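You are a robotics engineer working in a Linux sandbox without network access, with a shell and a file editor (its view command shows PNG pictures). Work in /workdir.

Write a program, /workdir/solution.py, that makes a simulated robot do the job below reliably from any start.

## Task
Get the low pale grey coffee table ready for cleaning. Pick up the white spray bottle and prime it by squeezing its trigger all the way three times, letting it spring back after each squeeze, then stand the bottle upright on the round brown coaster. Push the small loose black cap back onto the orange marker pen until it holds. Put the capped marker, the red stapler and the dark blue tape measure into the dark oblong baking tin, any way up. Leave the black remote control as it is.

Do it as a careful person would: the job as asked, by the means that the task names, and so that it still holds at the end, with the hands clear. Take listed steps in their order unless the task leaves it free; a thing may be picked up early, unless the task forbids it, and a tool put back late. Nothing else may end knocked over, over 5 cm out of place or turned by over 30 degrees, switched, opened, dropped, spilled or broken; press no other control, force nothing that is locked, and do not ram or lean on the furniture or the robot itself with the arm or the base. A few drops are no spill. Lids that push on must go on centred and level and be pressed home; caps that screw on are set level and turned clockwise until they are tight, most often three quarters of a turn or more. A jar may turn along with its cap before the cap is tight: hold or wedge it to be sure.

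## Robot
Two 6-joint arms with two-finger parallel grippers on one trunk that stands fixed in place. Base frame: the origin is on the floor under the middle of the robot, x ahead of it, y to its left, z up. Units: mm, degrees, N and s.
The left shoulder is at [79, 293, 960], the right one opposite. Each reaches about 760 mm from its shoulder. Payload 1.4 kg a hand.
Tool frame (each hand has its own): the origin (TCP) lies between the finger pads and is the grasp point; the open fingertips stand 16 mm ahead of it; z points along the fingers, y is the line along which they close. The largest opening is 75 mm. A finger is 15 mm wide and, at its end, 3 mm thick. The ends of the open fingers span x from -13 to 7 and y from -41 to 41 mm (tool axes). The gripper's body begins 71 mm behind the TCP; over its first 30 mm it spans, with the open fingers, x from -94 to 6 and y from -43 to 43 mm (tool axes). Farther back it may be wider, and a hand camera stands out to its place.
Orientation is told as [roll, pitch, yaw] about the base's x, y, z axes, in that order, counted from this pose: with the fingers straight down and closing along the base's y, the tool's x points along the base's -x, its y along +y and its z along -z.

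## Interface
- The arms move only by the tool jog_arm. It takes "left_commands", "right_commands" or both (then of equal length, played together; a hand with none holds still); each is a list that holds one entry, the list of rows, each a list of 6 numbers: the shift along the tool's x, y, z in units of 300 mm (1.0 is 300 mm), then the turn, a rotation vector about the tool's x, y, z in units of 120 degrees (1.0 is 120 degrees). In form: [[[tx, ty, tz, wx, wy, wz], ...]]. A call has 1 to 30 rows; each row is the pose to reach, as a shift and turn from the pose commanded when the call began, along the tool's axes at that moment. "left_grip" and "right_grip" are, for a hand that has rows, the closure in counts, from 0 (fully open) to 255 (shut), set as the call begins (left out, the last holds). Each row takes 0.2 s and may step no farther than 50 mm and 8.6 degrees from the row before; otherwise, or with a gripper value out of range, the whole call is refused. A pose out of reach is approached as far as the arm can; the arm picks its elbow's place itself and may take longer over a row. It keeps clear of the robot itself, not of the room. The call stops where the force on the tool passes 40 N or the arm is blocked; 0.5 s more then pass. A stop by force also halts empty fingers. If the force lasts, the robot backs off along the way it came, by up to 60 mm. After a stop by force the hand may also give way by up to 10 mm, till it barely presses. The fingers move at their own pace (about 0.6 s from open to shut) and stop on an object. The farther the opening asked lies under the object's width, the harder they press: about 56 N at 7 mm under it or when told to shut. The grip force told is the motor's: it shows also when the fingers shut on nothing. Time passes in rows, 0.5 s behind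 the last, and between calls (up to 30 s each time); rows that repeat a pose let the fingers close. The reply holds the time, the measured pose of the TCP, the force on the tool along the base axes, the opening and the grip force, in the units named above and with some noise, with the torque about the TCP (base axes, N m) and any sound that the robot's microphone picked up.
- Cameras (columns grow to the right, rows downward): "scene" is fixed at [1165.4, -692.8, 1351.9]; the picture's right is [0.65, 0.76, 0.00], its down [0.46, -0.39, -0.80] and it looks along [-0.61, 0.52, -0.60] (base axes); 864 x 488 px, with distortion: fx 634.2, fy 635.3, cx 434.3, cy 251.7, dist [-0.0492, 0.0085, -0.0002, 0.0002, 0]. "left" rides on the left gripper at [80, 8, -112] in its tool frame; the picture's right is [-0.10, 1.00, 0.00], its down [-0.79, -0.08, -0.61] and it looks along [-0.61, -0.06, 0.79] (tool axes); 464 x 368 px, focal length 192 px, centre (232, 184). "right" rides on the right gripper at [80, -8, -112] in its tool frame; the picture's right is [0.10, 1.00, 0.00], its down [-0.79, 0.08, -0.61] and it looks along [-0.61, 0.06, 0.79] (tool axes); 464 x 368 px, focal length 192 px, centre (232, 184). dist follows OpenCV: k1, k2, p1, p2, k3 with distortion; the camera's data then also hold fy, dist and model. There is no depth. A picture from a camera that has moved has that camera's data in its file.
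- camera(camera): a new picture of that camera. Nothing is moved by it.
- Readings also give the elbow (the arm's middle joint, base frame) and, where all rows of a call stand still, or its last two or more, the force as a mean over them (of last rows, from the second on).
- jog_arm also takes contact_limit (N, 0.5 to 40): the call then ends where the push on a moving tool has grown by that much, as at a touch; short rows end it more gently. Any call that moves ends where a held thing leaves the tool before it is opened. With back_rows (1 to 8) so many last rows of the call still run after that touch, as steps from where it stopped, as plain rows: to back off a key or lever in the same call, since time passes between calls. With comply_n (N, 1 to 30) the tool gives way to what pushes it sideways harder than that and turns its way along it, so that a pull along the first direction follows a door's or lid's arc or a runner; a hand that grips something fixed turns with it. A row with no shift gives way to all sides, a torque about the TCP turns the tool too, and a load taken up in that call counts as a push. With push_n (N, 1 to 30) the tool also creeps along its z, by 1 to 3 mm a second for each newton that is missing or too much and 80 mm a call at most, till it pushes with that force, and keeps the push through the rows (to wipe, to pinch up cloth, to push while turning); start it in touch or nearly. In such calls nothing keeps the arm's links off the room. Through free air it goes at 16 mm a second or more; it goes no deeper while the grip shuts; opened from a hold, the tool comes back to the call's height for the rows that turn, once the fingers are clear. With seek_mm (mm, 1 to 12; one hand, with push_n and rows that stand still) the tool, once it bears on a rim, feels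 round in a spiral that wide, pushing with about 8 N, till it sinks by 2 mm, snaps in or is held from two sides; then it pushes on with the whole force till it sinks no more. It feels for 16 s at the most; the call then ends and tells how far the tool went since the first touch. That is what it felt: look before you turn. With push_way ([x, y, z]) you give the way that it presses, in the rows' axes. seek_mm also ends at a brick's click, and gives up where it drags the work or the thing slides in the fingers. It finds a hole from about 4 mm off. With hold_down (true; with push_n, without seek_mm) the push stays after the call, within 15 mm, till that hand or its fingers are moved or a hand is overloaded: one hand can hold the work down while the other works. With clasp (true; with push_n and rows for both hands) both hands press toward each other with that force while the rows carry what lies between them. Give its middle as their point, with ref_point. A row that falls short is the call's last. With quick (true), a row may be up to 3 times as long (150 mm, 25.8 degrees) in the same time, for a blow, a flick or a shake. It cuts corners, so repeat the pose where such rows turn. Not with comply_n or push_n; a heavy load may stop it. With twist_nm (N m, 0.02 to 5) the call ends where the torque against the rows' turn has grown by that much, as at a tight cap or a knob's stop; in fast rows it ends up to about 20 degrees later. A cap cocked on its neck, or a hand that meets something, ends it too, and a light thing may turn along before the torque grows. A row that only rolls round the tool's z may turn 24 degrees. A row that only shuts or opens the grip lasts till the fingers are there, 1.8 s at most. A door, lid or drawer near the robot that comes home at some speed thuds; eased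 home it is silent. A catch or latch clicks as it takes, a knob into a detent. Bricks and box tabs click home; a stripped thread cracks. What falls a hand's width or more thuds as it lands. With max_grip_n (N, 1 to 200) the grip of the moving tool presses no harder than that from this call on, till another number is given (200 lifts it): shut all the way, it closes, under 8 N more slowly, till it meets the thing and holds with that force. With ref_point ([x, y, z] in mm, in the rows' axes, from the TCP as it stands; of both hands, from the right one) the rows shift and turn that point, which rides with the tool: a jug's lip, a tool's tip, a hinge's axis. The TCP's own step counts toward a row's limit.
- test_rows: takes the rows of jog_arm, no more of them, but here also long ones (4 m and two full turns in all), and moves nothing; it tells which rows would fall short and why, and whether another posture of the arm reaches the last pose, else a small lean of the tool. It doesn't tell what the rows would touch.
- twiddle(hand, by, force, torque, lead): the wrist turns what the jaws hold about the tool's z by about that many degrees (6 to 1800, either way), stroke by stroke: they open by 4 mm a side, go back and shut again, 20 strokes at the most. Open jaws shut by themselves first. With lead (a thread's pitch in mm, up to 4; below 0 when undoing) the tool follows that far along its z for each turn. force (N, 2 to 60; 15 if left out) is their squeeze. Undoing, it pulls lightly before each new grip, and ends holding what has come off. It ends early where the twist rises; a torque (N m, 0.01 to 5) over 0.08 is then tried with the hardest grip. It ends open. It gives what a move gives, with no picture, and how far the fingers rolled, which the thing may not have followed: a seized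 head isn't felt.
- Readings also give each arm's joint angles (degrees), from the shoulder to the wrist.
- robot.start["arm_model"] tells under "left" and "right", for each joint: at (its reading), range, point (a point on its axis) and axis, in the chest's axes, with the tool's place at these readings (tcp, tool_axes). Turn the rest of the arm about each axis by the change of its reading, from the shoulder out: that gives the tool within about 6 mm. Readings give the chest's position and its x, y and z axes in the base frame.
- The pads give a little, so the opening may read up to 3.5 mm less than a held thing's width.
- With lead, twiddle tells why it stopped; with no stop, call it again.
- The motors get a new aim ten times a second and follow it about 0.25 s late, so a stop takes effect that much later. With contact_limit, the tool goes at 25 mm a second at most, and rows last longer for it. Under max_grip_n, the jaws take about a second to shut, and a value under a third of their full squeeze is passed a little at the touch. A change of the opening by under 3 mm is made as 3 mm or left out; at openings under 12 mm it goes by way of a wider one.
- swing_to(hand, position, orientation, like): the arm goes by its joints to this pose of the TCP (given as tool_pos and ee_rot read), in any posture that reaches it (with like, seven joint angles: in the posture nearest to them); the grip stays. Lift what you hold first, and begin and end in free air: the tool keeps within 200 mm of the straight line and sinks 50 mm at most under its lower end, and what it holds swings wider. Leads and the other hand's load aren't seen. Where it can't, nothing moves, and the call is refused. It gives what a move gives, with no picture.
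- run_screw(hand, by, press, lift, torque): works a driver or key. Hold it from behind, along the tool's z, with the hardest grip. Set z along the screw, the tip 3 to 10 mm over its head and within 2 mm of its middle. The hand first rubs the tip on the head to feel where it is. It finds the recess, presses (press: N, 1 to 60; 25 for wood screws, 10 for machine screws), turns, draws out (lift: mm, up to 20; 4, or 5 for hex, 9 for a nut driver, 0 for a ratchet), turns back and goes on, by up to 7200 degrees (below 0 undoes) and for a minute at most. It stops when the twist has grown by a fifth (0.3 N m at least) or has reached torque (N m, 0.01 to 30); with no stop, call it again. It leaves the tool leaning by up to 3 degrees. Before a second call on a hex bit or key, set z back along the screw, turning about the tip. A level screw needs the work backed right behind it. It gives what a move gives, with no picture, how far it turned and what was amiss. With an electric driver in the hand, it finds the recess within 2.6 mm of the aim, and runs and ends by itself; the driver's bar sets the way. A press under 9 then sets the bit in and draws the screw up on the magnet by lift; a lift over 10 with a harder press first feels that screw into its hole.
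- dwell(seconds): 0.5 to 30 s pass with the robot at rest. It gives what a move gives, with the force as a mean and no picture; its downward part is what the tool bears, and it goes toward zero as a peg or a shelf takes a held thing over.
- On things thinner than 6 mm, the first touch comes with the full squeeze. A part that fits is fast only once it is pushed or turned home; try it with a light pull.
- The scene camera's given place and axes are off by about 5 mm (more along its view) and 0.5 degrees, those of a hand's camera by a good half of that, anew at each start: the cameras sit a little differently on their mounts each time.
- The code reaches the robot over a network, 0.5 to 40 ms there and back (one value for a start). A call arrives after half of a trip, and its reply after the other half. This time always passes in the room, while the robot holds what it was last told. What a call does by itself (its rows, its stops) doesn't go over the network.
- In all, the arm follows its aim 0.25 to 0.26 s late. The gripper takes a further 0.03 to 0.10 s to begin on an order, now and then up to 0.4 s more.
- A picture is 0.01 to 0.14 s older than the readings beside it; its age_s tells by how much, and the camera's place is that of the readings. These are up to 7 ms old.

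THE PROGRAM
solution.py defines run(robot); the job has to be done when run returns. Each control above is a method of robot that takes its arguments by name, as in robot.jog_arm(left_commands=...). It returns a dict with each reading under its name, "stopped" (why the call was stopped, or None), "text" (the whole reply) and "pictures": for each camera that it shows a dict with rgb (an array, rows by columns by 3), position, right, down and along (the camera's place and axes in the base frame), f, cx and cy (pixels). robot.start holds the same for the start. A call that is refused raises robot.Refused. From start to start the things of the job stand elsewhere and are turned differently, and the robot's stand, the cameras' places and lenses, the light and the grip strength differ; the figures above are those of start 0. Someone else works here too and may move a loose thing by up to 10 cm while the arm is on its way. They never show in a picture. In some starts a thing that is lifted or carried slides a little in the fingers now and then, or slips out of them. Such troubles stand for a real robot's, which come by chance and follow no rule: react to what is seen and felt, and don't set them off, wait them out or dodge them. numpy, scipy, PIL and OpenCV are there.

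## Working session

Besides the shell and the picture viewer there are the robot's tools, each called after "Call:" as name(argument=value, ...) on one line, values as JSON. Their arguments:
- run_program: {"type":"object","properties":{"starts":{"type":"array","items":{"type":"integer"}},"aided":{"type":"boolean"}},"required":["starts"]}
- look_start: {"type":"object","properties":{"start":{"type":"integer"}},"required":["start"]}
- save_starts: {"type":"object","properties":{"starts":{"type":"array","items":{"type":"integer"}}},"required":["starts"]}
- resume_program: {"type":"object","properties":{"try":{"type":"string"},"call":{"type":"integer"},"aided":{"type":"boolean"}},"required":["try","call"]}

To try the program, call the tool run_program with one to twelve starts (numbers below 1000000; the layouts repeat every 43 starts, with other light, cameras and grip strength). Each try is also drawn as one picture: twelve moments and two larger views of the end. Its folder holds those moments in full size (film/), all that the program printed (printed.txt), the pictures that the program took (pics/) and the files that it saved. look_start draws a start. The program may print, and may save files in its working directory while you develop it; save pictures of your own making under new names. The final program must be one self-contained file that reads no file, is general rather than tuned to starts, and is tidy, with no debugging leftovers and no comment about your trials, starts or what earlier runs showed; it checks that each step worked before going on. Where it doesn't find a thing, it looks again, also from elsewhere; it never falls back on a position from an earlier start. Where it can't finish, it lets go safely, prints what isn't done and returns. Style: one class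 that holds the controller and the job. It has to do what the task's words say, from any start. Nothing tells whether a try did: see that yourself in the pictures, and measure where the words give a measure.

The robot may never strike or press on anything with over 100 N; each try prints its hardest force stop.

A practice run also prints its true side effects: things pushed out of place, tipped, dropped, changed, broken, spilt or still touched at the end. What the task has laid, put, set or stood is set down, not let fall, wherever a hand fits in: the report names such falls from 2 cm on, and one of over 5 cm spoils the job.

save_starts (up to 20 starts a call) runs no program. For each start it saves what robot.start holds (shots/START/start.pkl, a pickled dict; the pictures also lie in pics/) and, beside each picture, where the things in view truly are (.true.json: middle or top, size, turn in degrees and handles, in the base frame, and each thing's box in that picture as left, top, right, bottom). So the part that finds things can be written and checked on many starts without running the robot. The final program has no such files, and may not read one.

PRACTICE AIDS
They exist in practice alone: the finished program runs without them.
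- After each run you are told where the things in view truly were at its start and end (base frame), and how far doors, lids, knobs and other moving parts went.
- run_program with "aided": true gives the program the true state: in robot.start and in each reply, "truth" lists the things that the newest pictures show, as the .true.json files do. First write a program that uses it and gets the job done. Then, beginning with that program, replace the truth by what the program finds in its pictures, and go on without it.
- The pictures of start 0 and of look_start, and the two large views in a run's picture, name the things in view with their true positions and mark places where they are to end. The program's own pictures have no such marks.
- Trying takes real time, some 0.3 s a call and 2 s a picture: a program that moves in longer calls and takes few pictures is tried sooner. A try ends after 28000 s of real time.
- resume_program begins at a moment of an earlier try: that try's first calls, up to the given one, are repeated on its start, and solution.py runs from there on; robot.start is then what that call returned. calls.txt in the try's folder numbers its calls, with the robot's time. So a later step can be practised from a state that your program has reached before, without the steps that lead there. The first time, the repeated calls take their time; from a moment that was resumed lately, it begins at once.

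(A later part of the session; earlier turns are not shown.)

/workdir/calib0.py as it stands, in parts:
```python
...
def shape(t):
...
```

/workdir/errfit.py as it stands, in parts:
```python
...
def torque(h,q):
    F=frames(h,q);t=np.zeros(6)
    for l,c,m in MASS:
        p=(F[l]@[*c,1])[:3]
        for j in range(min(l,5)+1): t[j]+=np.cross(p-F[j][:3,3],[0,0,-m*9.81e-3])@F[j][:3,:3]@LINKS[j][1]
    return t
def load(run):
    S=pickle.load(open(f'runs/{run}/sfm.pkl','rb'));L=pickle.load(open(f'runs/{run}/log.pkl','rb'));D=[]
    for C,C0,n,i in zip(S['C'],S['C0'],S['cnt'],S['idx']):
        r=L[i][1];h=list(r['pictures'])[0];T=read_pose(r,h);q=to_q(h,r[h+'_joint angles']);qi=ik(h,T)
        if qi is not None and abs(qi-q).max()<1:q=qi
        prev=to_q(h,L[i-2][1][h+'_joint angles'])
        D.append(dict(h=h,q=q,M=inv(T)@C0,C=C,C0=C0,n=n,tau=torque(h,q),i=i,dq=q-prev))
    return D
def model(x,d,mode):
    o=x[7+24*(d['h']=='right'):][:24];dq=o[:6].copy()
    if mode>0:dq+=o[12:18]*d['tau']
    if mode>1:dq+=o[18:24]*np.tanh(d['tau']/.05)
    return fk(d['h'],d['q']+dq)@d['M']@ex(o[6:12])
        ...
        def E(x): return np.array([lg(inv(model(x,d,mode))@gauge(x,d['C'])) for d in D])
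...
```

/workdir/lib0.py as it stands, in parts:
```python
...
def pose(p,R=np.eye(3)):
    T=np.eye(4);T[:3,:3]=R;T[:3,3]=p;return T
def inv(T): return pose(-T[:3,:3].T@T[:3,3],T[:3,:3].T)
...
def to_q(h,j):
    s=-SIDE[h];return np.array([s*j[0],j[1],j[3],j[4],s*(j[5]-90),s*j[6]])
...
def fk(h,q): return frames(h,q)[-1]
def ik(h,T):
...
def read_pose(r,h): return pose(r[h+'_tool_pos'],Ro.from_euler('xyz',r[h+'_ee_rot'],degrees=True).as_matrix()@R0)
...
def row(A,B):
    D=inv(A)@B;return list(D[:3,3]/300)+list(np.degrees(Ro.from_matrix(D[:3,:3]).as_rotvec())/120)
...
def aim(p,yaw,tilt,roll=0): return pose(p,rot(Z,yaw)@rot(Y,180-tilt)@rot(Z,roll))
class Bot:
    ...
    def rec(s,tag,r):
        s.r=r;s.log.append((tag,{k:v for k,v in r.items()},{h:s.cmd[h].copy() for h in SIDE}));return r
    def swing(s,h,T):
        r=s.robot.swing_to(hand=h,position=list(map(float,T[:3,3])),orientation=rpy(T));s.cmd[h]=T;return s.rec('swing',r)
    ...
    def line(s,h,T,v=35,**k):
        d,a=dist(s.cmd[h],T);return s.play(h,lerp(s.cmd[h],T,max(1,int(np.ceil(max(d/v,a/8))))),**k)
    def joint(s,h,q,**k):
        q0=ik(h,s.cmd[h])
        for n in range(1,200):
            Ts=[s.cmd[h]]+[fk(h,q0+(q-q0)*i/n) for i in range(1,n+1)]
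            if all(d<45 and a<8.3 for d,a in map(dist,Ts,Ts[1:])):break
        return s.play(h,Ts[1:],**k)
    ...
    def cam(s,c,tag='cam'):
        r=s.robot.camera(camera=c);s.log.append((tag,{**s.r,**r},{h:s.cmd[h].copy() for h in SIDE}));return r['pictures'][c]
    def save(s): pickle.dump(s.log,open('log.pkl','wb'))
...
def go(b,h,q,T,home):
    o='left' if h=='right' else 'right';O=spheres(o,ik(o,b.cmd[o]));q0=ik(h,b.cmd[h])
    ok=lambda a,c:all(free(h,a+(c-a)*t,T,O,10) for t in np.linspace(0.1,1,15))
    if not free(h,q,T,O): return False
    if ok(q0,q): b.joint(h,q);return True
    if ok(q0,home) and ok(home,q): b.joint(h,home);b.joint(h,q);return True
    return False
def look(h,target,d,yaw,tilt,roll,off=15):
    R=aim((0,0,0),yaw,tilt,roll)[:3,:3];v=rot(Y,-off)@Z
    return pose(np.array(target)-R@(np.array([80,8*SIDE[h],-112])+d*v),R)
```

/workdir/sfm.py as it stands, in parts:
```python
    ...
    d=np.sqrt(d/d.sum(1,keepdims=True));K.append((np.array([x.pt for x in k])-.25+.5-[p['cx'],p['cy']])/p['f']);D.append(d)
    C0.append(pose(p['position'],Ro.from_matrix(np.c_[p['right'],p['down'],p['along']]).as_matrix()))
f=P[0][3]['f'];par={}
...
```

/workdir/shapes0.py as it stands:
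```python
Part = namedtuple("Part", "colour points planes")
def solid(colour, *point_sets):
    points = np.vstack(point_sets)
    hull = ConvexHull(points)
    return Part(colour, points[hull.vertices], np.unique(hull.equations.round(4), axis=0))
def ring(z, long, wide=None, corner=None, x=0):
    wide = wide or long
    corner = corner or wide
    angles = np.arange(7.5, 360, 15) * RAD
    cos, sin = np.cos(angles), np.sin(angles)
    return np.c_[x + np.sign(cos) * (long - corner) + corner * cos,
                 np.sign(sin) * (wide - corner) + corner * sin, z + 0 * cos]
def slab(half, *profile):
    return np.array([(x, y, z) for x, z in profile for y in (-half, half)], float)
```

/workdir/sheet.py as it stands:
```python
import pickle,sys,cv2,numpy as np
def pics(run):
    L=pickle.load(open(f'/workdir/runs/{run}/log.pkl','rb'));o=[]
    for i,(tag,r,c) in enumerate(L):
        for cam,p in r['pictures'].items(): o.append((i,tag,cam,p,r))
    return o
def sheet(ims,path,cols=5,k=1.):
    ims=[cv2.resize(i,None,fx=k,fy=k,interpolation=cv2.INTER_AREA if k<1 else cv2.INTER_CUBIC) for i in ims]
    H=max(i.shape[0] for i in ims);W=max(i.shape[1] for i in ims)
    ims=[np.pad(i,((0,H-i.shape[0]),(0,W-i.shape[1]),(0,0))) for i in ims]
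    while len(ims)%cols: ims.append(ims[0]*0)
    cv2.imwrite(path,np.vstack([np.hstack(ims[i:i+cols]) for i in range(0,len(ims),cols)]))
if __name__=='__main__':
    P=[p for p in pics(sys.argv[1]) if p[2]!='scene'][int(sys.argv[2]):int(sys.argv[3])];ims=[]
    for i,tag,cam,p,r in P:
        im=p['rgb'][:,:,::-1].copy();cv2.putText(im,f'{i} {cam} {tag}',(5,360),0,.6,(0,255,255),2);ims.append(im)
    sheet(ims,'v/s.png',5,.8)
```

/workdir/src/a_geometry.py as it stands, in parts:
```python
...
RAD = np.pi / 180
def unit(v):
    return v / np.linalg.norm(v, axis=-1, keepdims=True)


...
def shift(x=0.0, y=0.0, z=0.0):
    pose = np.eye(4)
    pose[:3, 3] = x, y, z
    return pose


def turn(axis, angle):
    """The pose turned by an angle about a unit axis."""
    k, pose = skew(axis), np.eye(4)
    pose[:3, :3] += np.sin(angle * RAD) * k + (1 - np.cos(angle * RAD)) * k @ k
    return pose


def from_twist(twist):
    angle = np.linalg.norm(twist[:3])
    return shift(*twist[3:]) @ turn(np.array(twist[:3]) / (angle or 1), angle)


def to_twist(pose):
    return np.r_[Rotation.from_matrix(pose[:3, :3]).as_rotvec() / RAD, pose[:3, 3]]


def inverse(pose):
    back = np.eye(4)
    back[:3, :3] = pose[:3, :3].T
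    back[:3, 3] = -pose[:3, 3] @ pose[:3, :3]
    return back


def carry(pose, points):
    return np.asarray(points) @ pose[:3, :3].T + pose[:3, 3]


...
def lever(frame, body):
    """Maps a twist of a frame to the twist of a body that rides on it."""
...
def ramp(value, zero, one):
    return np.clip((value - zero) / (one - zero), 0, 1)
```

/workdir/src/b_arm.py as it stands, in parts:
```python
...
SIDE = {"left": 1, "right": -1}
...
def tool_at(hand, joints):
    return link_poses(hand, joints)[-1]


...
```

```bash
cd /workdir; cat > src/d_vision.py <<'E'
# Pictures: the outlines of the shapes are laid on colour maps and fitted to edges.

COLOURS = ["red", "orange", "teal", "blue", "brown", "dark"]
Outline = namedtuple("Outline", "points pixels normals colours depths")
Fit = namedtuple("Fit", "twist weight pull quality shown")


def make_view(camera, picture):
    """A picture freed from distortion, with one map for each colour."""
    focal = np.array([picture["f"], picture.get("fy", picture["f"])])
    centre = np.array([picture["cx"], picture["cy"]]) - 0.5
    rgb = picture["rgb"].astype(np.float32)
    if "dist" in picture:
        lens = np.array([[focal[0], 0, centre[0]], [0, focal[1], centre[1]], [0, 0, 1]])
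        rgb = cv2.undistort(rgb, lens, np.array(picture["dist"], float))
    rgb = cv2.GaussianBlur(rgb, (0, 0), 0.6)
    light = rgb.mean(axis=2)
    logs = np.log(rgb + 8)
    warm, yellow = logs[..., 0] - logs[..., 1], logs[..., 1] - logs[..., 2]
    pale = (abs(warm - 0.06) < 0.15) & (abs(yellow) < 0.12) & (light > 95) & (light < 240)
    if pale.sum() > 500:
        warm, yellow = warm - np.median(warm[pale]), yellow - np.median(yellow[pale])
    hue = yellow / np.maximum(warm, 0.05)
    dim = -np.log(light + 12) / 0.7
    maps = [ramp(warm, 0.12, 0.4) * ramp(hue, 0.3, 0.15),
            ramp(warm, 0.15, 0.42) * ramp(hue, 0.15, 0.3),
            ramp(-warm, 0.2, 0.5) * ramp(-yellow, 0.35, 0.2),
            ramp(-yellow, 0.12, 0.35),
            ramp(warm + yellow, 0.02, 0.2) * ramp(warm, 0.5, 0.35) * 0.6 + 0.6 * dim,
            dim]
    given = shift(*picture["position"])
    given[:3, :3] = Rotation.from_matrix(
        np.c_[picture["right"], picture["down"], picture["along"]]).as_matrix()
    return SimpleNamespace(camera=camera, given=given, focal=focal, centre=centre, rgb=rgb,
                           maps=np.array(maps, np.float32), size=np.array(light.shape[::-1]))


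def project(view, points):
    """The pixels of points given in the camera's axes."""
    return points[..., :2] / np.maximum(points[..., 2:], 1) * view.focal + view.centre


def sample(image, pixels):
    grid = pixels.astype(np.float32)
    return cv2.remap(image, grid[..., 0], grid[..., 1], cv2.INTER_LINEAR,
                     borderMode=cv2.BORDER_REPLICATE)


def ray_span(part, eye, points):
    """Where the rays from the eye (0) through the points (1) enter and leave a part."""
    start = part.planes[:, :3] @ eye + part.planes[:, 3] - 0.4
    rate = (points - eye) @ part.planes[:, :3].T
    cross = -start / np.where(rate == 0, 1e-9, rate)
    return (np.where(rate < 0, cross, -np.inf).max(axis=1),
            np.where(rate >= 0, cross, np.inf).min(axis=1))


def outline(view, shape, seen, count=90):
    """Samples along the visible outlines of a shape's coloured parts."""
    eye, rims = inverse(seen)[:3, 3], []
    for part in shape:
        points = carry(seen, part.points)
        if part.colour in COLOURS and points[:, 2].min() > 25:
            pixels = project(view, points)
            corners = cv2.convexHull(pixels.astype(np.float32), returnPoints=False)[:, 0]
            corners = np.r_[corners, corners[0]]
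            sides = np.diff(pixels[corners], axis=0)
            rims.append((part, corners, sides, np.r_[0, np.linalg.norm(sides, axis=1).cumsum()]))
    step = max(1.5, sum(run[-1] for *_, run in rims) / count)
    found = [(np.zeros((0, 3)), np.zeros((0, 2)), np.zeros(0, int), np.zeros(0))]
    for part, corners, sides, run in rims:
        along = np.arange(step / 2, run[-1], step)
        points = np.array([np.interp(along, run, c) for c in part.points[corners].T]).T
        normals = unit(sides[np.searchsorted(run, along) - 1] @ [[0, -1], [1, 0]])
        free = np.ones(len(along), bool)
        for other in shape:
            if other is not part:
                enter, leave = ray_span(other, eye, points)
                free &= (enter > leave) | ((enter > 1) & (other.colour != part.colour))
        rim = project(view, carry(seen, part.points[corners])).astype(np.float32)
        depth = np.clip(0.7 * cv2.contourArea(rim) / run[-1], 1.5, 7)
        found.append((points[free], normals[free],
                      np.full(free.sum(), COLOURS.index(part.colour)), np.full(free.sum(), depth)))
    points, normals, colours, depths = map(np.concatenate, zip(*found))
    return Outline(points, project(view, carry(seen, points)), normals, colours, depths)


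def look_up(view, maps, layers, pixels):
    x, y = np.moveaxis(np.clip(np.rint(pixels), 0, view.size - 1).astype(int), -1, 0)
    return maps[layers, y, x]


def best_shift(view, rim, clear, radius):
    """The shift in the picture at which an outline has most contrast, and that contrast."""
    steps = np.linspace(-radius, radius, 2 * int(min(radius / rim.depths.min(), 11) + 1) + 1)
    shifts = np.stack(np.meshgrid(steps, steps), axis=-1).reshape(-1, 1, 2)
    pixels, across = rim.pixels + shifts, rim.normals * rim.depths[:, None]
    contrast = (look_up(view, view.maps, rim.colours, pixels - across)
                - look_up(view, view.maps, rim.colours, pixels + across))
    usable = look_up(view, clear[None], 0, pixels)
    scores = np.where(usable, np.clip(contrast, -0.3, 0.8), 0.15).mean(axis=1)
    scores -= 0.03 * np.linalg.norm(shifts[:, 0], axis=1) / radius
    return shifts[scores.argmax(), 0], scores.max()


def find_edges(view, rim, reach):
    """How far outside each sample its edge lies, and how plain that edge is."""
    steps = np.arange(-reach - 2, reach + 2.1, 0.5)
    lines = rim.pixels[:, None] + steps[:, None] * rim.normals[:, None]
    rgb = sample(view.rgb, lines)
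    sharp = np.linalg.norm(rgb[:, 2:] - rgb[:, :-2], axis=2)
    before, here, after = sharp[:, 2:-4], sharp[:, 3:-3], sharp[:, 4:-2]
    colour = np.zeros(lines.shape[:2])
    for layer in np.unique(rim.colours):
        colour[rim.colours == layer] = sample(view.maps[layer], lines[rim.colours == layer])
    plain = ramp(colour[:, :-8] - colour[:, 8:], 0.05, 0.35) * ramp(here, 3, 14)
    steps = steps[4:-4]
    score = plain * np.sqrt(here) * (here >= before) * (here >= after)
    best = np.arange(len(score)), (score / (1 + (steps / reach) ** 2)).argmax(axis=1)
    bend = np.minimum(before[best] - 2 * here[best] + after[best], -1e-6)
    fine = np.clip(0.25 * (before[best] - after[best]) / bend, -0.25, 0.25)
    return steps[best[1]] + fine, plain[best] * (score[best] > 0)


def pixel_rates(view, rim, seen):
    """How fast each sample moves outward with each part of the thing's twist."""
    points = carry(seen, rim.points)
    flat = rim.normals * view.focal / points[:, 2:]
    rates = np.c_[flat, -(flat * points[:, :2]).sum(axis=1) / points[:, 2]] @ seen[:3, :3]
    return np.c_[np.cross(rim.points, rates) * RAD, rates]


def fit_shape(view, shape, expected, spread, clear, radius, roughness):
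    """Fits a shape to a picture, from a pose with the given covariance.

    The picture's own evidence on the twist is returned as an information
    matrix (weight) and vector (pull). None if too little of the thing shows.
    """
    twist, rim = np.zeros(6), outline(view, shape, expected)
    if len(rim.points) < 8:
        return None
    rates = pixel_rates(view, rim, expected)
    moved = rim.normals @ best_shift(view, rim, clear, radius)[0]
    twist = spread @ np.linalg.solve(np.eye(6) + rates.T @ rates @ spread / 50, rates.T @ moved / 50)
    slop = np.diag(np.r_[[0.3] * 3, [roughness] * 3] ** 2)
    for reach in np.maximum(rim.depths.max() * np.array([1.6, 1.2, 0.8, 0.5, 0]), 2).round():
        seen = expected @ from_twist(twist)
        rim = outline(view, shape, seen)
        usable = look_up(view, clear[None], 0, rim.pixels)
        if usable.sum() < 8:
            return None
        shown, rim = usable.mean(), Outline(*(field[usable] for field in rim))
        offsets, plain = find_edges(view, rim, reach)
        rates = np.c_[pixel_rates(view, rim, seen), np.ones(len(plain))]
        wanted, misses = offsets + rates[:, :6] @ twist, offsets
        scale = 0.5 + roughness * view.focal[0] / seen[2, 3]
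        for scale in (max(reach / 2, scale), scale, scale):
            weights = plain / (1 + (misses / scale) ** 2) ** 2 / scale**2
            both = rates.T * weights @ np.c_[rates, wanted]
            # The seventh unknown is how much blur widens the whole outline.
            both = both[:6] - np.outer(both[:6, 6], both[6]) / (both[6, 6] + 1 / 0.25**2)
            both = np.linalg.solve(np.eye(6) + both[:, :6] @ slop, both)
            weight, pull = both[:, :6], both[:, 7]
            loose = np.linalg.solve(np.eye(6) + weight @ spread, pull)
            twist = spread @ loose
            misses = wanted - rates[:, :6] @ (twist + slop @ loose)
    return Fit(twist, weight, pull, np.mean(plain * (abs(misses) < 1.3 * scale)), shown)


E
cat > dev.py <<'E'
import sys,pickle,json,os,glob
for f in('src/a_geometry.py','src/b_arm.py','src/c_shapes.py','src/d_vision.py'): exec(compile(open('/workdir/'+f).read(),f,'exec'))
np.set_printoptions(precision=2,suppress=True,linewidth=170)
NAMES={'bottle':'spray bottle','coaster':'coaster','pen':'marker pen','cap':'marker cap','tin':'loaf tin','stapler':'stapler','tape':'tape measure','remote':'remote control'}
def truth(s):
    T={}
    for c in ['left','right','scene']:
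        for t in json.load(open(f'/workdir/shots/{s}/pics/000_{c}.true.json'))['things']: T[t['name']]=t
    return T
def true_pose(n,t):
    c=t['centre']
    if n=='pen': return shift(*c)@turn(Z,t['yaw'])@turn(X,90)
    if n=='cap': return shift(*c[:2],467.5)
    return shift(c[0],c[1],452)@turn(Z,t['yaw'])
def true_poses(s):
    T=truth(s);return {n:true_pose(n,T[m]) for n,m in NAMES.items() if m in T}
def draw(im,view,shape,seen,k=1,col=(0,255,0),off=(0,0)):
    for p in shape:
        c=carry(seen,p.points)
        if c[:,2].min()>5:
            h=cv2.convexHull(((project(view,c)-off+.5)*k-.5).astype(np.float32));cv2.polylines(im,[np.rint(h*16).astype(np.int32)],True,col,1,cv2.LINE_AA,4)
E
(cat shapes0.py; cat <<'E'
SHAPES = {
 'coaster':[solid('brown',ring(0,48),ring(6,48))],
 'cap':[solid('dark',ring(-15.5,7),ring(15.5,7))],
 'pen':[solid('orange',ring(-62,7),ring(41,7)),solid('orange',ring(41,5.3),ring(53,5))],
 'remote':[solid('dark',ring(1,22.5,85,5),ring(16,22.5,85,5))],
 'tin':[solid('dark',ring(0,105,45,10),ring(66,119,59,12)),solid('dark',ring(66,125,65,16),ring(70,125,65,16))],
}
E
) > src/c_shapes.py
cat > batch.py <<'E'
# dev: batch calibration of a survey run against the true places
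from dev import *
import errfit as E
from scipy.optimize import least_squares
def own_mask(P):
    A=np.array([p['rgb'].max(2) for p in P]);m=(np.percentile(A,80,axis=0)<125).astype(np.uint8)
    m=cv2.morphologyEx(m,cv2.MORPH_OPEN,np.ones((3,3)));m[:140]=0;m[300:]=1
    m=cv2.dilate(m,np.ones((11,11)));m[:3]=m[:,:3]=m[:,-3:]=1;return m==0
def setup(run):
    L=pickle.load(open(f'runs/{run}/log.pkl','rb'));A=E.load(run)
    if 'start1' in run:A=[d for d in A if d['i']<116]
    M={h:own_mask([L[d['i']][1]['pictures'][h] for d in A if d['h']==h]) for h in SIDE}
    for d in A: d['view']=make_view(d['h'],L[d['i']][1]['pictures'][d['h']]);d['clear']=M[d['h']];d['tag']=L[d['i']][0]
    return A,true_poses(int(run.split('start')[1]))
ROUGH=dict(tin=1.2,remote=.7,stapler=.8,tape=1,bottle=.4)
if __name__=='__main__':
  use=sys.argv[1].split(',')
  for run in sys.argv[2:]:
    A,T=setup(run);x=pickle.load(open(f'runs/{run}/anchor.pkl','rb'))['x'][7:]
    pr=np.r_[([3]*6+[.3]*3+[3]*3+[.5]*6+[.3]*6)*2];model=lambda x,d:E.model(np.r_[np.zeros(7),x],d,2)
    for it in range(3):
        obs=[]
        for d in A:
            C=model(x,d);d['obs']=[]
            for n in use:
                if n not in T: continue
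                ex=inverse(C)@T[n];lv=lever(C,T[n]);S=lv@np.diag([.4]*3+[3]*3)**2@lv.T
                f=fit_shape(d['view'],SHAPES[n],ex,S,d['clear'],5,ROUGH.get(n,.3)) if ex[2,3]>60 else None
                if f and f.quality>.7 and f.shown>.6:
                    w,V=np.linalg.eigh((f.weight+f.weight.T)/2);k=w>1e-4;U=(V[:,k]*np.sqrt(w[k])).T
                    d['obs'].append((n,ex,U,V[:,k].T@f.pull/np.sqrt(w[k])))
        B=[d for d in A if d['obs']]
        def res(x,d): C=inverse(model(x,d));return np.concatenate([U@to_twist(inverse(ex)@C@T[n])-b for n,ex,U,b in d['obs']])
        F=lambda x:np.r_[np.concatenate([res(x,d) for d in B]),x/pr]
        for k in range(2):
            r=F(x);J=np.array([(F(x+e*.01)-r)/.01 for e in np.eye(48)]).T;w=1/np.sqrt(1+r**2/4);w[-48:]=1
            x=x-np.linalg.lstsq(J*w[:,None],r*w,rcond=None)[0]
    r=F(x);print(run,sum(len(d['obs']) for d in B),'rms',np.sqrt(np.mean(r**2)),{n:sum(o[0]==n for d in B for o in d['obs']) for n in use})
    sd=np.sqrt(np.diag(np.linalg.inv(J.T@J)))
    for k in(0,1): o=x[24*k:][:24];print('   off',o[:6],'mount',o[6:12],'flex',o[12:18],'play',o[18:])
    print('   sd',sd[:24])
    pickle.dump(dict(x=np.r_[np.zeros(7),x],C={d['i']:model(x,d) for d in A}),open(f'runs/{run}/anchor.pkl','wb'))
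E
time python3 batch.py coaster,cap,pen,remote 005_start2 005_start5 005_start1
```

```text
005_start2 93 rms 2.189325310967329 {'coaster': 29, 'cap': 27, 'pen': 27, 'remote': 10}
   off [ 0.28 -1.36  0.38  0.64 -0.43 -1.45] mount [ 0.07  0.07  0.02  1.34 -1.77  7.03] flex [ 0.    0.1  -0.09  0.17 -0.86  0.05] play [-0.   -0.01  0.    0.25  0.06  0.34]
   off [ 0.23 -0.92  1.39 -1.42  2.48 -0.01] mount [ 0.    0.04  0.14 -4.4  -5.63 -5.28] flex [-0.   -0.01  0.08  0.24  0.27 -0.06] play [ 0.   -0.01  0.01  0.06  0.05 -0.43]
   sd [0.02 0.33 0.31 0.08 0.02 0.29 0.04 0.18 0.23 0.65 0.32 0.29 0.5  0.01 0.01 0.05 0.14 0.5  0.3  0.3  0.3  0.02 0.02 0.13]
005_start5 67 rms 3.7029110289148064 {'coaster': 25, 'cap': 17, 'pen': 25, 'remote': 0}
   off [ 0.48 -0.25  0.43 -1.26  0.27 -0.69] mount [-0.14  0.09  0.06 -0.52  2.58 -2.92] flex [-0.    0.05  0.03  0.21 -0.86  0.03] play [ 0.   -0.   -0.06  0.03 -0.02  0.18]
   off [-1.44 -1.83 -0.84  3.52 -0.94 -4.84] mount [-0.41  0.25  0.13  0.63 -4.56  0.62] flex [-0.    0.12  0.07 -0.19 -0.63 -0.02] play [ 0.   -0.02  0.04  0.19 -0.71 -0.13]
   sd [0.02 0.35 0.12 0.08 0.03 0.29 0.04 0.18 0.23 0.67 0.42 0.33 0.5  0.01 0.01 0.05 0.15 0.5  0.3  0.3  0.03 0.02 0.03 0.19]
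005_start1 80 rms 2.338305037517758 {'coaster': 31, 'cap': 22, 'pen': 19, 'remote': 8}
   off [ 1.24 -1.95  2.05 -0.89  2.28 -2.86] mount [-0.22 -0.3  -0.38  3.46 -1.54 -8.49] flex [-0.    0.11 -0.05 -0.02  0.32  0.01] play [ 0.   -0.02  0.02  0.23 -0.13  0.08]
   off [-0.13 -0.86  0.63 -2.16 -0.9  -0.63] mount [-0.11 -0.11 -0.09 -0.04 -1.16 -8.25] flex [-0.    0.06 -0.03 -0.38 -0.51  0.04] play [ 0.   -0.01  0.51  0.12  0.19  0.25]
   sd [0.02 0.39 0.34 0.1  0.03 0.29 0.04 0.18 0.23 0.7  0.6  0.56 0.5  0.01 0.01 0.06 0.23 0.5  0.3  0.3  0.3  0.02 0.03 0.15]
real	0m12.667s
user	0m13.757s
sys	0m0.817s
```

```bash
cd /workdir; cat > solution.py <<'E'
import sys,os; sys.path.insert(0,'/workdir')
from lib0 import *
def run(robot):
    s=int(os.getcwd().split('start')[-1]);T=truth(s);b=Bot(robot);rng=np.random.default_rng(s+100)
    b.rec('start',robot.start)
    play=b.play
    def safe(h,Ts,**k):
        Ts=Ts+[Ts[-1]]*3
        if len(Ts)<=30:
            r=robot.test_rows(**{h+'_commands':[[row(b.cmd[h],x) for x in Ts]]})
            if 'fall short' in r['text'] and 'row ' in r['text']: raise StopIteration
        return play(h,Ts,**k)
    b.play=safe
    home={h:ik(h,aim((380,300*SIDE[h],850),0,30)) for h in SIDE}
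    park={h:home[h]+[25*SIDE[h],0,0,0,0,0] for h in SIDE}
    for h in SIDE: b.line(h,b.cmd[h]@pose((0,0,-60)));b.joint(h,park[h])
    print(robot.test_rows(left_commands=[[[0,0,.01,0,0,0]]])['text'])
    b.cam('scene')
    for h in SIDE:
        n=0
        for name,k,d in [('loaf tin',6,(300,450)),('coaster',4,(220,350)),('marker pen',4,(200,300)),('marker cap',2,(200,260)),('stapler',4,(200,260)),('tape measure',4,(190,250)),('spray bottle',4,(260,350)),('spray bottle trigger',6,(150,220))]:
            for i in range(k):
                for _ in range(600):
                    P=look(h,T[name]['centre'],rng.uniform(*d),rng.uniform(-120,120),rng.uniform(0,80) if 'trigger' not in name else rng.uniform(60,120),rng.uniform(-180,180))
                    q=ik(h,P)
                    try:
                      if q is not None and abs(q[4])<75 and abs(q[5])<112 and abs(q[3])<82 and 25<q[2]<150 and go(b,h,q,T,home[h]):
                        b.cam(h,name);n+=1;break
                    except StopIteration: pass
        try: go(b,h,park[h],T,home[h])
        except StopIteration: b.swing(h,fk(h,park[h]))
        print(h,n)
    b.save()
E
```

```text
(no output)
```

Call:
run_program(starts=[2,5,10,3])

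```text
start 2: the program ran to its end; ended at 216 s after 197 calls; force stops 0; side effects: none; picture: runs/007_start2/film.png
truly, at the start (base frame, mm): spray bottle middle [596.0, 307.0, 587.0], turned -153.0 degrees; spray bottle trigger middle [629.0, 324.0, 677.0], turned to -0.0 degrees (shut 0.0, open 20.0); coaster middle [579.0, 104.0, 455.0], turned 100.0 degrees; marker pen middle [387.0, 43.0, 459.0], turned 107.0 degrees; loaf tin middle [368.0, 201.0, 487.0], turned 176.0 degrees; stapler middle [414.0, -63.0, 468.0], turned -145.0 degrees; tape measure middle [434.0, 334.0, 485.0], turned 52.0 degrees; stapler arm middle [413.0, -64.0, 493.0], turned to -0.0 degrees (shut 0.0, open 9.0); marker cap middle [270.0, 94.0, 467.0], turned 0.0 degrees; coffee table middle [455.0, 344.0, 225.0], turned 0.0 degrees; remote control middle [645.0, -106.0, 461.0], turned 60.0 degrees
truly, at the end (base frame, mm): spray bottle middle [596.0, 307.0, 587.0], turned -153.0 degrees; spray bottle trigger middle [629.0, 324.0, 677.0], turned to -0.0 degrees (shut 0.0, open 20.0); coaster middle [579.0, 104.0, 455.0], turned 100.0 degrees; marker pen middle [387.0, 43.0, 459.0], turned 107.0 degrees; loaf tin middle [368.0, 201.0, 487.0], turned 176.0 degrees; stapler middle [414.0, -63.0, 468.0], turned -145.0 degrees; tape measure middle [434.0, 334.0, 485.0], turned 52.0 degrees; coffee table middle [455.0, 344.0, 225.0], turned 0.0 degrees
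truly, parts that move: spray bottle trigger turns from 0 (shut) to 20 (open) degrees: -0 at the start, -0 to -0 on the way, -0 at the end; stapler arm turns from 0 (shut) to 9 (open) degrees: -0 at the start, -0 to -0 on the way, -0 at the end
every row is in reach
left 31
right 25

start 5: the program ran to its end; ended at 267 s after 225 calls; force stops 0; side effects: none; picture: runs/007_start5/film.png
truly, at the start (base frame, mm): spray bottle middle [520.0, -4.0, 587.0], turned -70.0 degrees; spray bottle trigger middle [508.0, 31.0, 677.0], turned to -0.0 degrees (shut 0.0, open 20.0); coaster middle [511.0, -157.0, 455.0], turned -49.0 degrees; marker pen middle [348.0, -151.0, 459.0], turned 107.0 degrees; loaf tin middle [318.0, 40.0, 487.0], turned -91.0 degrees; stapler middle [279.0, -274.0, 468.0], turned 96.0 degrees; tape measure middle [325.0, 207.0, 485.0], turned 161.0 degrees; stapler arm middle [279.0, -273.0, 493.0], turned to -0.0 degrees (shut 0.0, open 9.0); coffee table middle [416.0, 150.0, 225.0], turned 0.0 degrees; marker cap middle [231.0, -100.0, 467.0], turned 0.0 degrees
truly, at the end (base frame, mm): spray bottle middle [520.0, -4.0, 587.0], turned -70.0 degrees; spray bottle trigger middle [508.0, 31.0, 677.0], turned to -0.0 degrees (shut 0.0, open 20.0); coaster middle [511.0, -157.0, 455.0], turned -49.0 degrees; marker pen middle [348.0, -151.0, 459.0], turned 107.0 degrees; loaf tin middle [318.0, 40.0, 487.0], turned -91.0 degrees; stapler middle [279.0, -274.0, 468.0], turned 96.0 degrees; tape measure middle [325.0, 207.0, 485.0], turned 161.0 degrees; coffee table middle [416.0, 150.0, 225.0], turned 0.0 degrees; stapler arm middle [279.0, -273.0, 493.0], turned to -0.0 degrees (shut 0.0, open 9.0); remote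 control middle [606.0, -300.0, 461.0], turned 60.0 degrees
truly, parts that move: spray bottle trigger turns from 0 (shut) to 20 (open) degrees: -0 at the start, -0 to -0 on the way, -0 at the end; stapler arm turns from 0 (shut) to 9 (open) degrees: -0 at the start, -0 to -0 on the way, -0 at the end
every row is in reach
left 30
right 33

start 10: the program ran to its end; ended at 289 s after 233 calls; force stops 0; side effects: none; picture: runs/007_start10/film.png
truly, at the start (base frame, mm): spray bottle middle [567.0, 146.0, 587.0], turned 56.0 degrees; spray bottle trigger middle [546.0, 115.0, 677.0], turned to -0.0 degrees (shut 0.0, open 20.0); coaster middle [651.0, -26.0, 455.0], turned 26.0 degrees; marker pen middle [387.0, -79.0, 459.0], turned 107.0 degrees; loaf tin middle [358.0, 156.0, 487.0], turned -73.0 degrees; stapler middle [342.0, -325.0, 468.0], turned 84.0 degrees; tape measure middle [345.0, 351.0, 485.0], turned -22.0 degrees; coffee table middle [455.0, 222.0, 225.0], turned 0.0 degrees; marker cap middle [270.0, -28.0, 467.0], turned 0.0 degrees; stapler arm middle [342.0, -324.0, 493.0], turned to -0.0 degrees (shut 0.0, open 9.0); remote control middle [645.0, -228.0, 461.0], turned 60.0 degrees
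truly, at the end (base frame, mm): spray bottle middle [567.0, 146.0, 587.0], turned 56.0 degrees; spray bottle trigger middle [546.0, 115.0, 677.0], turned to -0.0 degrees (shut 0.0, open 20.0); coaster middle [651.0, -26.0, 455.0], turned 26.0 degrees; marker pen middle [387.0, -79.0, 459.0], turned 107.0 degrees; loaf tin middle [358.0, 156.0, 487.0], turned -73.0 degrees; stapler middle [342.0, -325.0, 468.0], turned 84.0 degrees; tape measure middle [345.0, 351.0, 485.0], turned -22.0 degrees; stapler arm middle [342.0, -324.0, 493.0], turned to -0.0 degrees (shut 0.0, open 9.0)
truly, parts that move: spray bottle trigger turns from 0 (shut) to 20 (open) degrees: -0 at the start, -0 to -0 on the way, -0 at the end; stapler arm turns from 0 (shut) to 9 (open) degrees: -0 at the start, -0 to -0 on the way, -0 at the end
every row is in reach
left 30
right 32

start 3: the program ran to its end; ended at 235 s after 203 calls; force stops 0; side effects: none; picture: runs/007_start3/film.png
truly, at the start (base frame, mm): spray bottle middle [262.0, -67.0, 587.0], turned 24.0 degrees; spray bottle trigger middle [228.0, -82.0, 677.0], turned to -0.0 degrees (shut 0.0, open 20.0); coaster middle [315.0, 50.0, 455.0], turned -173.0 degrees; marker pen middle [479.0, 101.0, 459.0], turned -73.0 degrees; loaf tin middle [526.0, -116.0, 487.0], turned -84.0 degrees; stapler middle [647.0, 227.0, 468.0], turned -102.0 degrees; tape measure middle [403.0, -305.0, 485.0], turned 81.0 degrees; coffee table middle [411.0, -200.0, 225.0], turned 180.0 degrees; marker cap middle [596.0, 50.0, 467.0], turned 180.0 degrees; remote control middle [221.0, 250.0, 461.0], turned -120.0 degrees; stapler arm middle [647.0, 225.0, 493.0], turned to -0.0 degrees (shut 0.0, open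 9.0)
truly, at the end (base frame, mm): spray bottle middle [262.0, -67.0, 587.0], turned 24.0 degrees; spray bottle trigger middle [228.0, -82.0, 677.0], turned to -0.0 degrees (shut 0.0, open 20.0); coaster middle [315.0, 50.0, 455.0], turned -173.0 degrees; marker pen middle [479.0, 101.0, 459.0], turned -73.0 degrees; loaf tin middle [526.0, -116.0, 487.0], turned -84.0 degrees; stapler middle [647.0, 227.0, 468.0], turned -102.0 degrees; tape measure middle [403.0, -305.0, 485.0], turned 81.0 degrees
truly, parts that move: spray bottle trigger turns from 0 (shut) to 20 (open) degrees: -0 at the start, -0 to -0 on the way, -0 at the end; stapler arm turns from 0 (shut) to 9 (open) degrees: -0 at the start, -0 to -0 on the way, -0 at the end
every row is in reach
left 25
right 30
```

```bash
cd /workdir; cat > batch.py <<'E'
# dev: batch calibration of a survey run against the true places
from dev import *
import errfit as E, lib0 as B0
def own_mask(P):
    A=np.array([p['rgb'].max(2) for p in P]);m=(np.percentile(A,80,axis=0)<125).astype(np.uint8)
    m=cv2.morphologyEx(m,cv2.MORPH_OPEN,np.ones((3,3)));m[:140]=0;m[300:]=1
    m=cv2.dilate(m,np.ones((11,11)));m[:3]=m[:,:3]=m[:,-3:]=1;return m==0
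def setup(run):
    L=pickle.load(open(f'runs/{run}/log.pkl','rb'));A=[]
    for i,(tag,r,c) in enumerate(L):
        for h,p in r['pictures'].items():
            if h in SIDE and tag!='start':
                q=B0.to_q(h,r[h+'_joint angles']);v=make_view(h,p)
                A.append(dict(h=h,q=q,i=i,tag=tag,view=v,M=inverse(tool_at(h,q))@v.given,Mt=inverse(tool_at(h,q))@B0.read_pose(r,h),tau=E.torque(h,q),p=p,r=r))
    M={h:own_mask([d['p'] for d in A if d['h']==h]) for h in SIDE}
    for d in A: d['clear']=M[d['h']]
    return A,true_poses(int(run.split('start')[1]))
def model(x,d,tool=False):
    o=x[24*(d['h']=='right'):][:24];F=tool_at(d['h'],d['q']+o[:6]+o[12:18]*d['tau']+o[18:24]*np.tanh(d['tau']/.05))
    return F@d['Mt'] if tool else F@d['M']@from_twist(o[6:12])
ROUGH=dict(tin=1.2,remote=.7,stapler=.8,tape=1,bottle=.4)
pr=np.r_[([2.5]*6+[.3]*3+[3,3,6]+[.2]*6+[.2]*6)*2]
def jac(x,d,T):
    Z0=inverse(inverse(model(x,d))@T);H=np.zeros((6,48));k=24*(d['h']=='right')
    for j in range(k,k+24): H[:,j]=to_twist(Z0@inverse(model(x+np.eye(48)[j]*.01,d))@T)/.01
    return H
if __name__=='__main__':
  use=sys.argv[1].split(',')
  for run in sys.argv[2:]:
    A,T=setup(run);x=np.zeros(48);P=np.diag(pr**2)
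    if os.path.exists(f'runs/{run}/anchor.pkl'): x=pickle.load(open(f'runs/{run}/anchor.pkl','rb'))['x']
    else:
      for d in A:
        for n in ['tin']+use:
            if n not in T: continue
            C=model(x,d);ex=inverse(C)@T[n]
            if ex[2,3]<60: continue
            H=jac(x,d,T[n]);lv=lever(C,T[n]);N=lv@np.diag([.2]*3+[1.5]*3)**2@lv.T;S=H@P@H.T+N
            rad=np.clip(2.5*np.sqrt(np.trace(S[3:,3:]))*191/ex[2,3],4,35)
            f=fit_shape(d['view'],SHAPES[n],ex,S,d['clear'],rad,ROUGH.get(n,.3))
            if f and f.quality>.65 and f.shown>.7:
                G=P@H.T@np.linalg.inv(np.eye(6)+f.weight@S);x=x+G@f.pull;P=P-G@f.weight@H@P
    for it in range(3):
        for d in A:
            C=model(x,d);d['obs']=[]
            for n in use:
                if n not in T: continue
                ex=inverse(C)@T[n];lv=lever(C,T[n]);S=lv@np.diag([.4]*3+[3]*3)**2@lv.T
                f=fit_shape(d['view'],SHAPES[n],ex,S,d['clear'],5,ROUGH.get(n,.3)) if ex[2,3]>60 else None
                if f and f.quality>.7 and f.shown>.6:
                    w,V=np.linalg.eigh((f.weight+f.weight.T)/2);k=w>1e-4;U=(V[:,k]*np.sqrt(w[k])).T
                    d['obs'].append((n,ex,U,V[:,k].T@f.pull/np.sqrt(w[k])))
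        B=[d for d in A if d['obs']]
        def res(x,d): C=inverse(model(x,d));return np.concatenate([U@to_twist(inverse(ex)@C@T[n])-b for n,ex,U,b in d['obs']])
        F=lambda x:np.r_[np.concatenate([res(x,d) for d in B]),x/pr]
        for k in range(2):
            r=F(x);J=np.array([(F(x+e*.01)-r)/.01 for e in np.eye(48)]).T;w=1/np.sqrt(1+r**2/4);w[-48:]=1
            x=x-np.linalg.lstsq(J*w[:,None],r*w,rcond=None)[0]
    r=F(x);print(run,sum(len(d['obs']) for d in B),'rms',np.sqrt(np.mean(r**2)),np.median(abs(r))*1.48)
    for n in use:
        e=[U@to_twist(inverse(ex)@inverse(model(x,d))@T[m])-b for d in B for m,ex,U,b in d['obs'] if m==n]
        if e: print('     ',n,len(e),round(float(np.median([np.linalg.norm(v) for v in e])),1),end='')
    print()
    for k in(0,1): o=x[24*k:][:24];print('   off',o[:6],'mount',o[6:12],'flex',o[13:17],'play',o[19:])
    pickle.dump(dict(x=x),open(f'runs/{run}/anchor.pkl','wb'))
E
time python3 batch.py coaster,cap,pen,remote 007_start2 007_start5 007_start10 007_start3
```

```text
007_start2 93 rms 2.085177832003222 0.8690974717501239
      coaster 33 3.8      cap 19 2.8      pen 27 4.7      remote 14 3.4
   off [ 0.12 -0.41 -0.63  1.51 -0.48 -1.59] mount [ 0.07 -0.06 -0.16  3.03  0.28  6.59] flex [ 0.06 -0.1   0.13 -0.07] play [-0.   -0.    0.12  0.02 -0.02]
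   off [ 0.28 -0.79  1.45 -1.72  2.65 -0.11] mount [-0.08 -0.07  0.04 -3.12 -6.37 -4.87] flex [-0.02  0.09  0.44 -0.14] play [-0.01  0.01  0.07  0.12  0.14]
007_start5 71 rms 4.641830287999615 1.0459280970427391
      coaster 29 7.1      cap 21 5.5      pen 21 5.3
   off [ 0.59 -0.87  0.2  -0.62  0.24 -0.51] mount [-0.09  0.14  0.11 -0.93  0.69 -3.74] flex [ 0.11 -0.08  0.18 -0.21] play [-0.01  0.   -0.05 -0.07  0.1 ]
   off [-1.06 -2.15 -0.09  4.06 -0.34 -4.12] mount [ 0.34  0.15 -0.01  1.24 -0.4   4.77] flex [ 0.04  0.1   0.61 -0.05] play [-0.01  0.16 -0.48 -0.44 -0.15]
007_start10 70 rms 3.8350955943154412 0.9414667847869855
      coaster 26 6.4      cap 13 4.3      pen 17 4.8      remote 14 3.8
   off [-0.65 -1.56  0.63 -0.99 -2.41 -0.04] mount [-0.27  0.06  0.    1.82 -0.45 -5.79] flex [ 0.07 -0.01  0.2  -0.08] play [-0.01  0.    0.29  0.11 -0.16]
   off [-0.8   1.23 -2.5   4.35  1.19  2.74] mount [ 0.74 -0.19 -0.08 -0.64 -2.13 -1.55] flex [-0.07  0.13  0.21  0.35] play [ 0.01  0.45  0.37  0.32 -0.09]
007_start3 69 rms 2.9632006065758887 1.0454645281782278
      coaster 16 6.0      cap 21 4.6      pen 27 4.4      remote 5 2.8
   off [ 0.54 -1.96  1.3  -1.06 -0.14 -0.7 ] mount [-0.3  -0.23 -0.1  -2.51 -2.58 -2.8 ] flex [ 0.1  -0.04  0.06 -0.1 ] play [-0.01  0.03  0.06  0.16  0.07]
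   off [ 1.36 -2.45  2.92 -7.5   0.71  0.86] mount [ 0.07 -0.18 -0.06 -2.56  4.87 -9.09] flex [0.1  0.32 0.1  0.53] play [-0.02 -0.01 -0.41  0.08  0.32]
real	0m26.545s
user	0m27.979s
sys	0m1.094s
```

```bash
cd /workdir; cat > perpic.py <<'E'
from batch import *
from sheet import sheet
run=sys.argv[1];use=sys.argv[2].split(',');A,T=setup(run);x=pickle.load(open(f'runs/{run}/anchor.pkl','rb'))['x'];ims=[];out={}
for d in A:
    C=model(x,d);Hs=[];W=np.diag(1/np.array([.5]*6)**2);g=np.zeros(6);k=24*(d['h']=='right');names=[];chi=0;fs=[]
    for n in use:
        if n not in T: continue
        ex=inverse(C)@T[n];lv=lever(C,T[n]);S=lv@np.diag([.6]*3+[5]*3)**2@lv.T
        f=fit_shape(d['view'],SHAPES[n],ex,S,d['clear'],8,ROUGH.get(n,.3)) if ex[2,3]>60 else None
        if f and f.quality>.7 and f.shown>.6:
            H=jac(x,d,T[n])[:,k:k+6];W+=H.T@f.weight@H;g+=H.T@f.pull;names.append(n);fs.append((f,H))
    s=np.linalg.solve(W,g);x2=x.copy();x2[k:k+6]+=s;C2=model(x2,d);out[d['i']]=(C2,len(names),x2)
    chi=[round(float(np.sqrt(max(0,(e:=f.pull-f.weight@H@s)@np.linalg.pinv(f.weight,1e-5)@e))),1) for f,H in fs]
    if len(names)>=3 and len(sys.argv)>3: print(d['i'],d['h'][0],d['q'].round(),s,to_twist(inverse(model(x,d,True))@model(x2,d,True))[3:],chi)
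    im=cv2.resize(d['p']['rgb'][:230,:,::-1],None,fx=2,fy=2,interpolation=cv2.INTER_CUBIC)
    for n in SHAPES:
        if n in T: draw(im,d['view'],SHAPES[n],inverse(C2)@T[n],2)
    if len(names)>=3: ims.append(im)
pickle.dump(out,open(f'runs/{run}/perpic.pkl','wb'))
sheet(ims[::max(1,len(ims)//6)][:6],'v/s.png',2,1)
E
python3 perpic.py 007_start10 coaster,cap,pen,remote v;python3 perpic.py 007_start5 coaster,cap,pen,remote v
```

```text
20 l [-56.  68.  87.  13. -17. -85.] [-0.05  0.14 -0.27  0.2  -0.07 -0.08] [ 0.29 -0.43  0.26] [0.8, 1.3, 3.9, 2.8]
24 l [-44.  84.  56.  33.  -2. -72.] [-0.13 -0.05  0.04  0.09 -0.25 -0.39] [ 0.45 -0.06 -0.18] [1.1, 4.3, 3.2]
28 l [-62.  84.  64.  33.  -4.   4.] [ 0.11  0.14 -0.15 -0.14 -0.   -0.  ] [-0.6   0.79  0.83] [1.1, 1.9, 4.8]
51 l [ -2.  61.  57.  62.  24. 111.] [-0.15 -0.09  0.01  0.01 -0.16 -0.29] [-0.96  0.27 -0.31] [1.0, 0.9, 2.0]
95 r [ 22.  71. 132. -56. -19. -11.] [-0.8  -0.64  0.18  0.32 -1.48 -0.7 ] [-3.29 -0.49 -2.36] [3.0, 5.0, 2.5]
97 r [ 47.  70.  85.  25.   9. -36.] [-1.04  0.5  -0.44 -0.31  0.29 -1.29] [ 3.31 -7.4   3.54] [1.3, 2.2, 5.0]
101 r [ 41.  59. 121. -12.  -1. -75.] [-0.67  0.03  0.08 -0.04  0.09 -0.84] [ 4.36 -0.66  0.07] [1.9, 3.1, 4.5]
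29 l [-61.  94.  38.  52.  -1. -52.] [ 0.03  0.17 -0.02 -0.23 -0.01  0.22] [-0.25  0.27  1.4 ] [1.9, 1.4, 4.3]
79 r [ 50.  33. 105.  36.  -3.  29.] [-0.67  0.87 -0.1  -0.69  0.29 -0.53] [-3.28 -4.57  4.81] [1.1, 2.1, 2.6]
88 r [  2.  75. 114. -36. -34. -76.] [-0.19  0.46 -0.36  0.43 -1.02  0.44] [-0.32  3.05  1.62] [1.6, 3.3, 2.7]
100 r [ -2.  70. 133. -34. -19.  94.] [ 0.43 -0.18 -0.11  0.67 -0.54  0.49] [ 3.65 -0.75 -0.27] [1.1, 3.3, 5.1]
103 r [59. 89. 64. 47.  8.  8.] [-1.45  0.99 -0.63 -0.95  0.01 -1.  ] [-3.61 -7.59  7.34] [1.8, 2.7, 5.0]
105 r [ 56.  65. 110.  10.   4.   5.] [-1.18  0.78 -0.51 -0.39  0.01 -1.15] [-1.24 -6.19  4.09] [1.4, 3.9, 5.7]
132 r [ 13.  44. 126. -21. -23. 111.] [ 0.03  0.12 -0.1   0.02  0.   -0.01] [-0.04 -0.14  0.56] [0.7, 2.3, 2.7]
```

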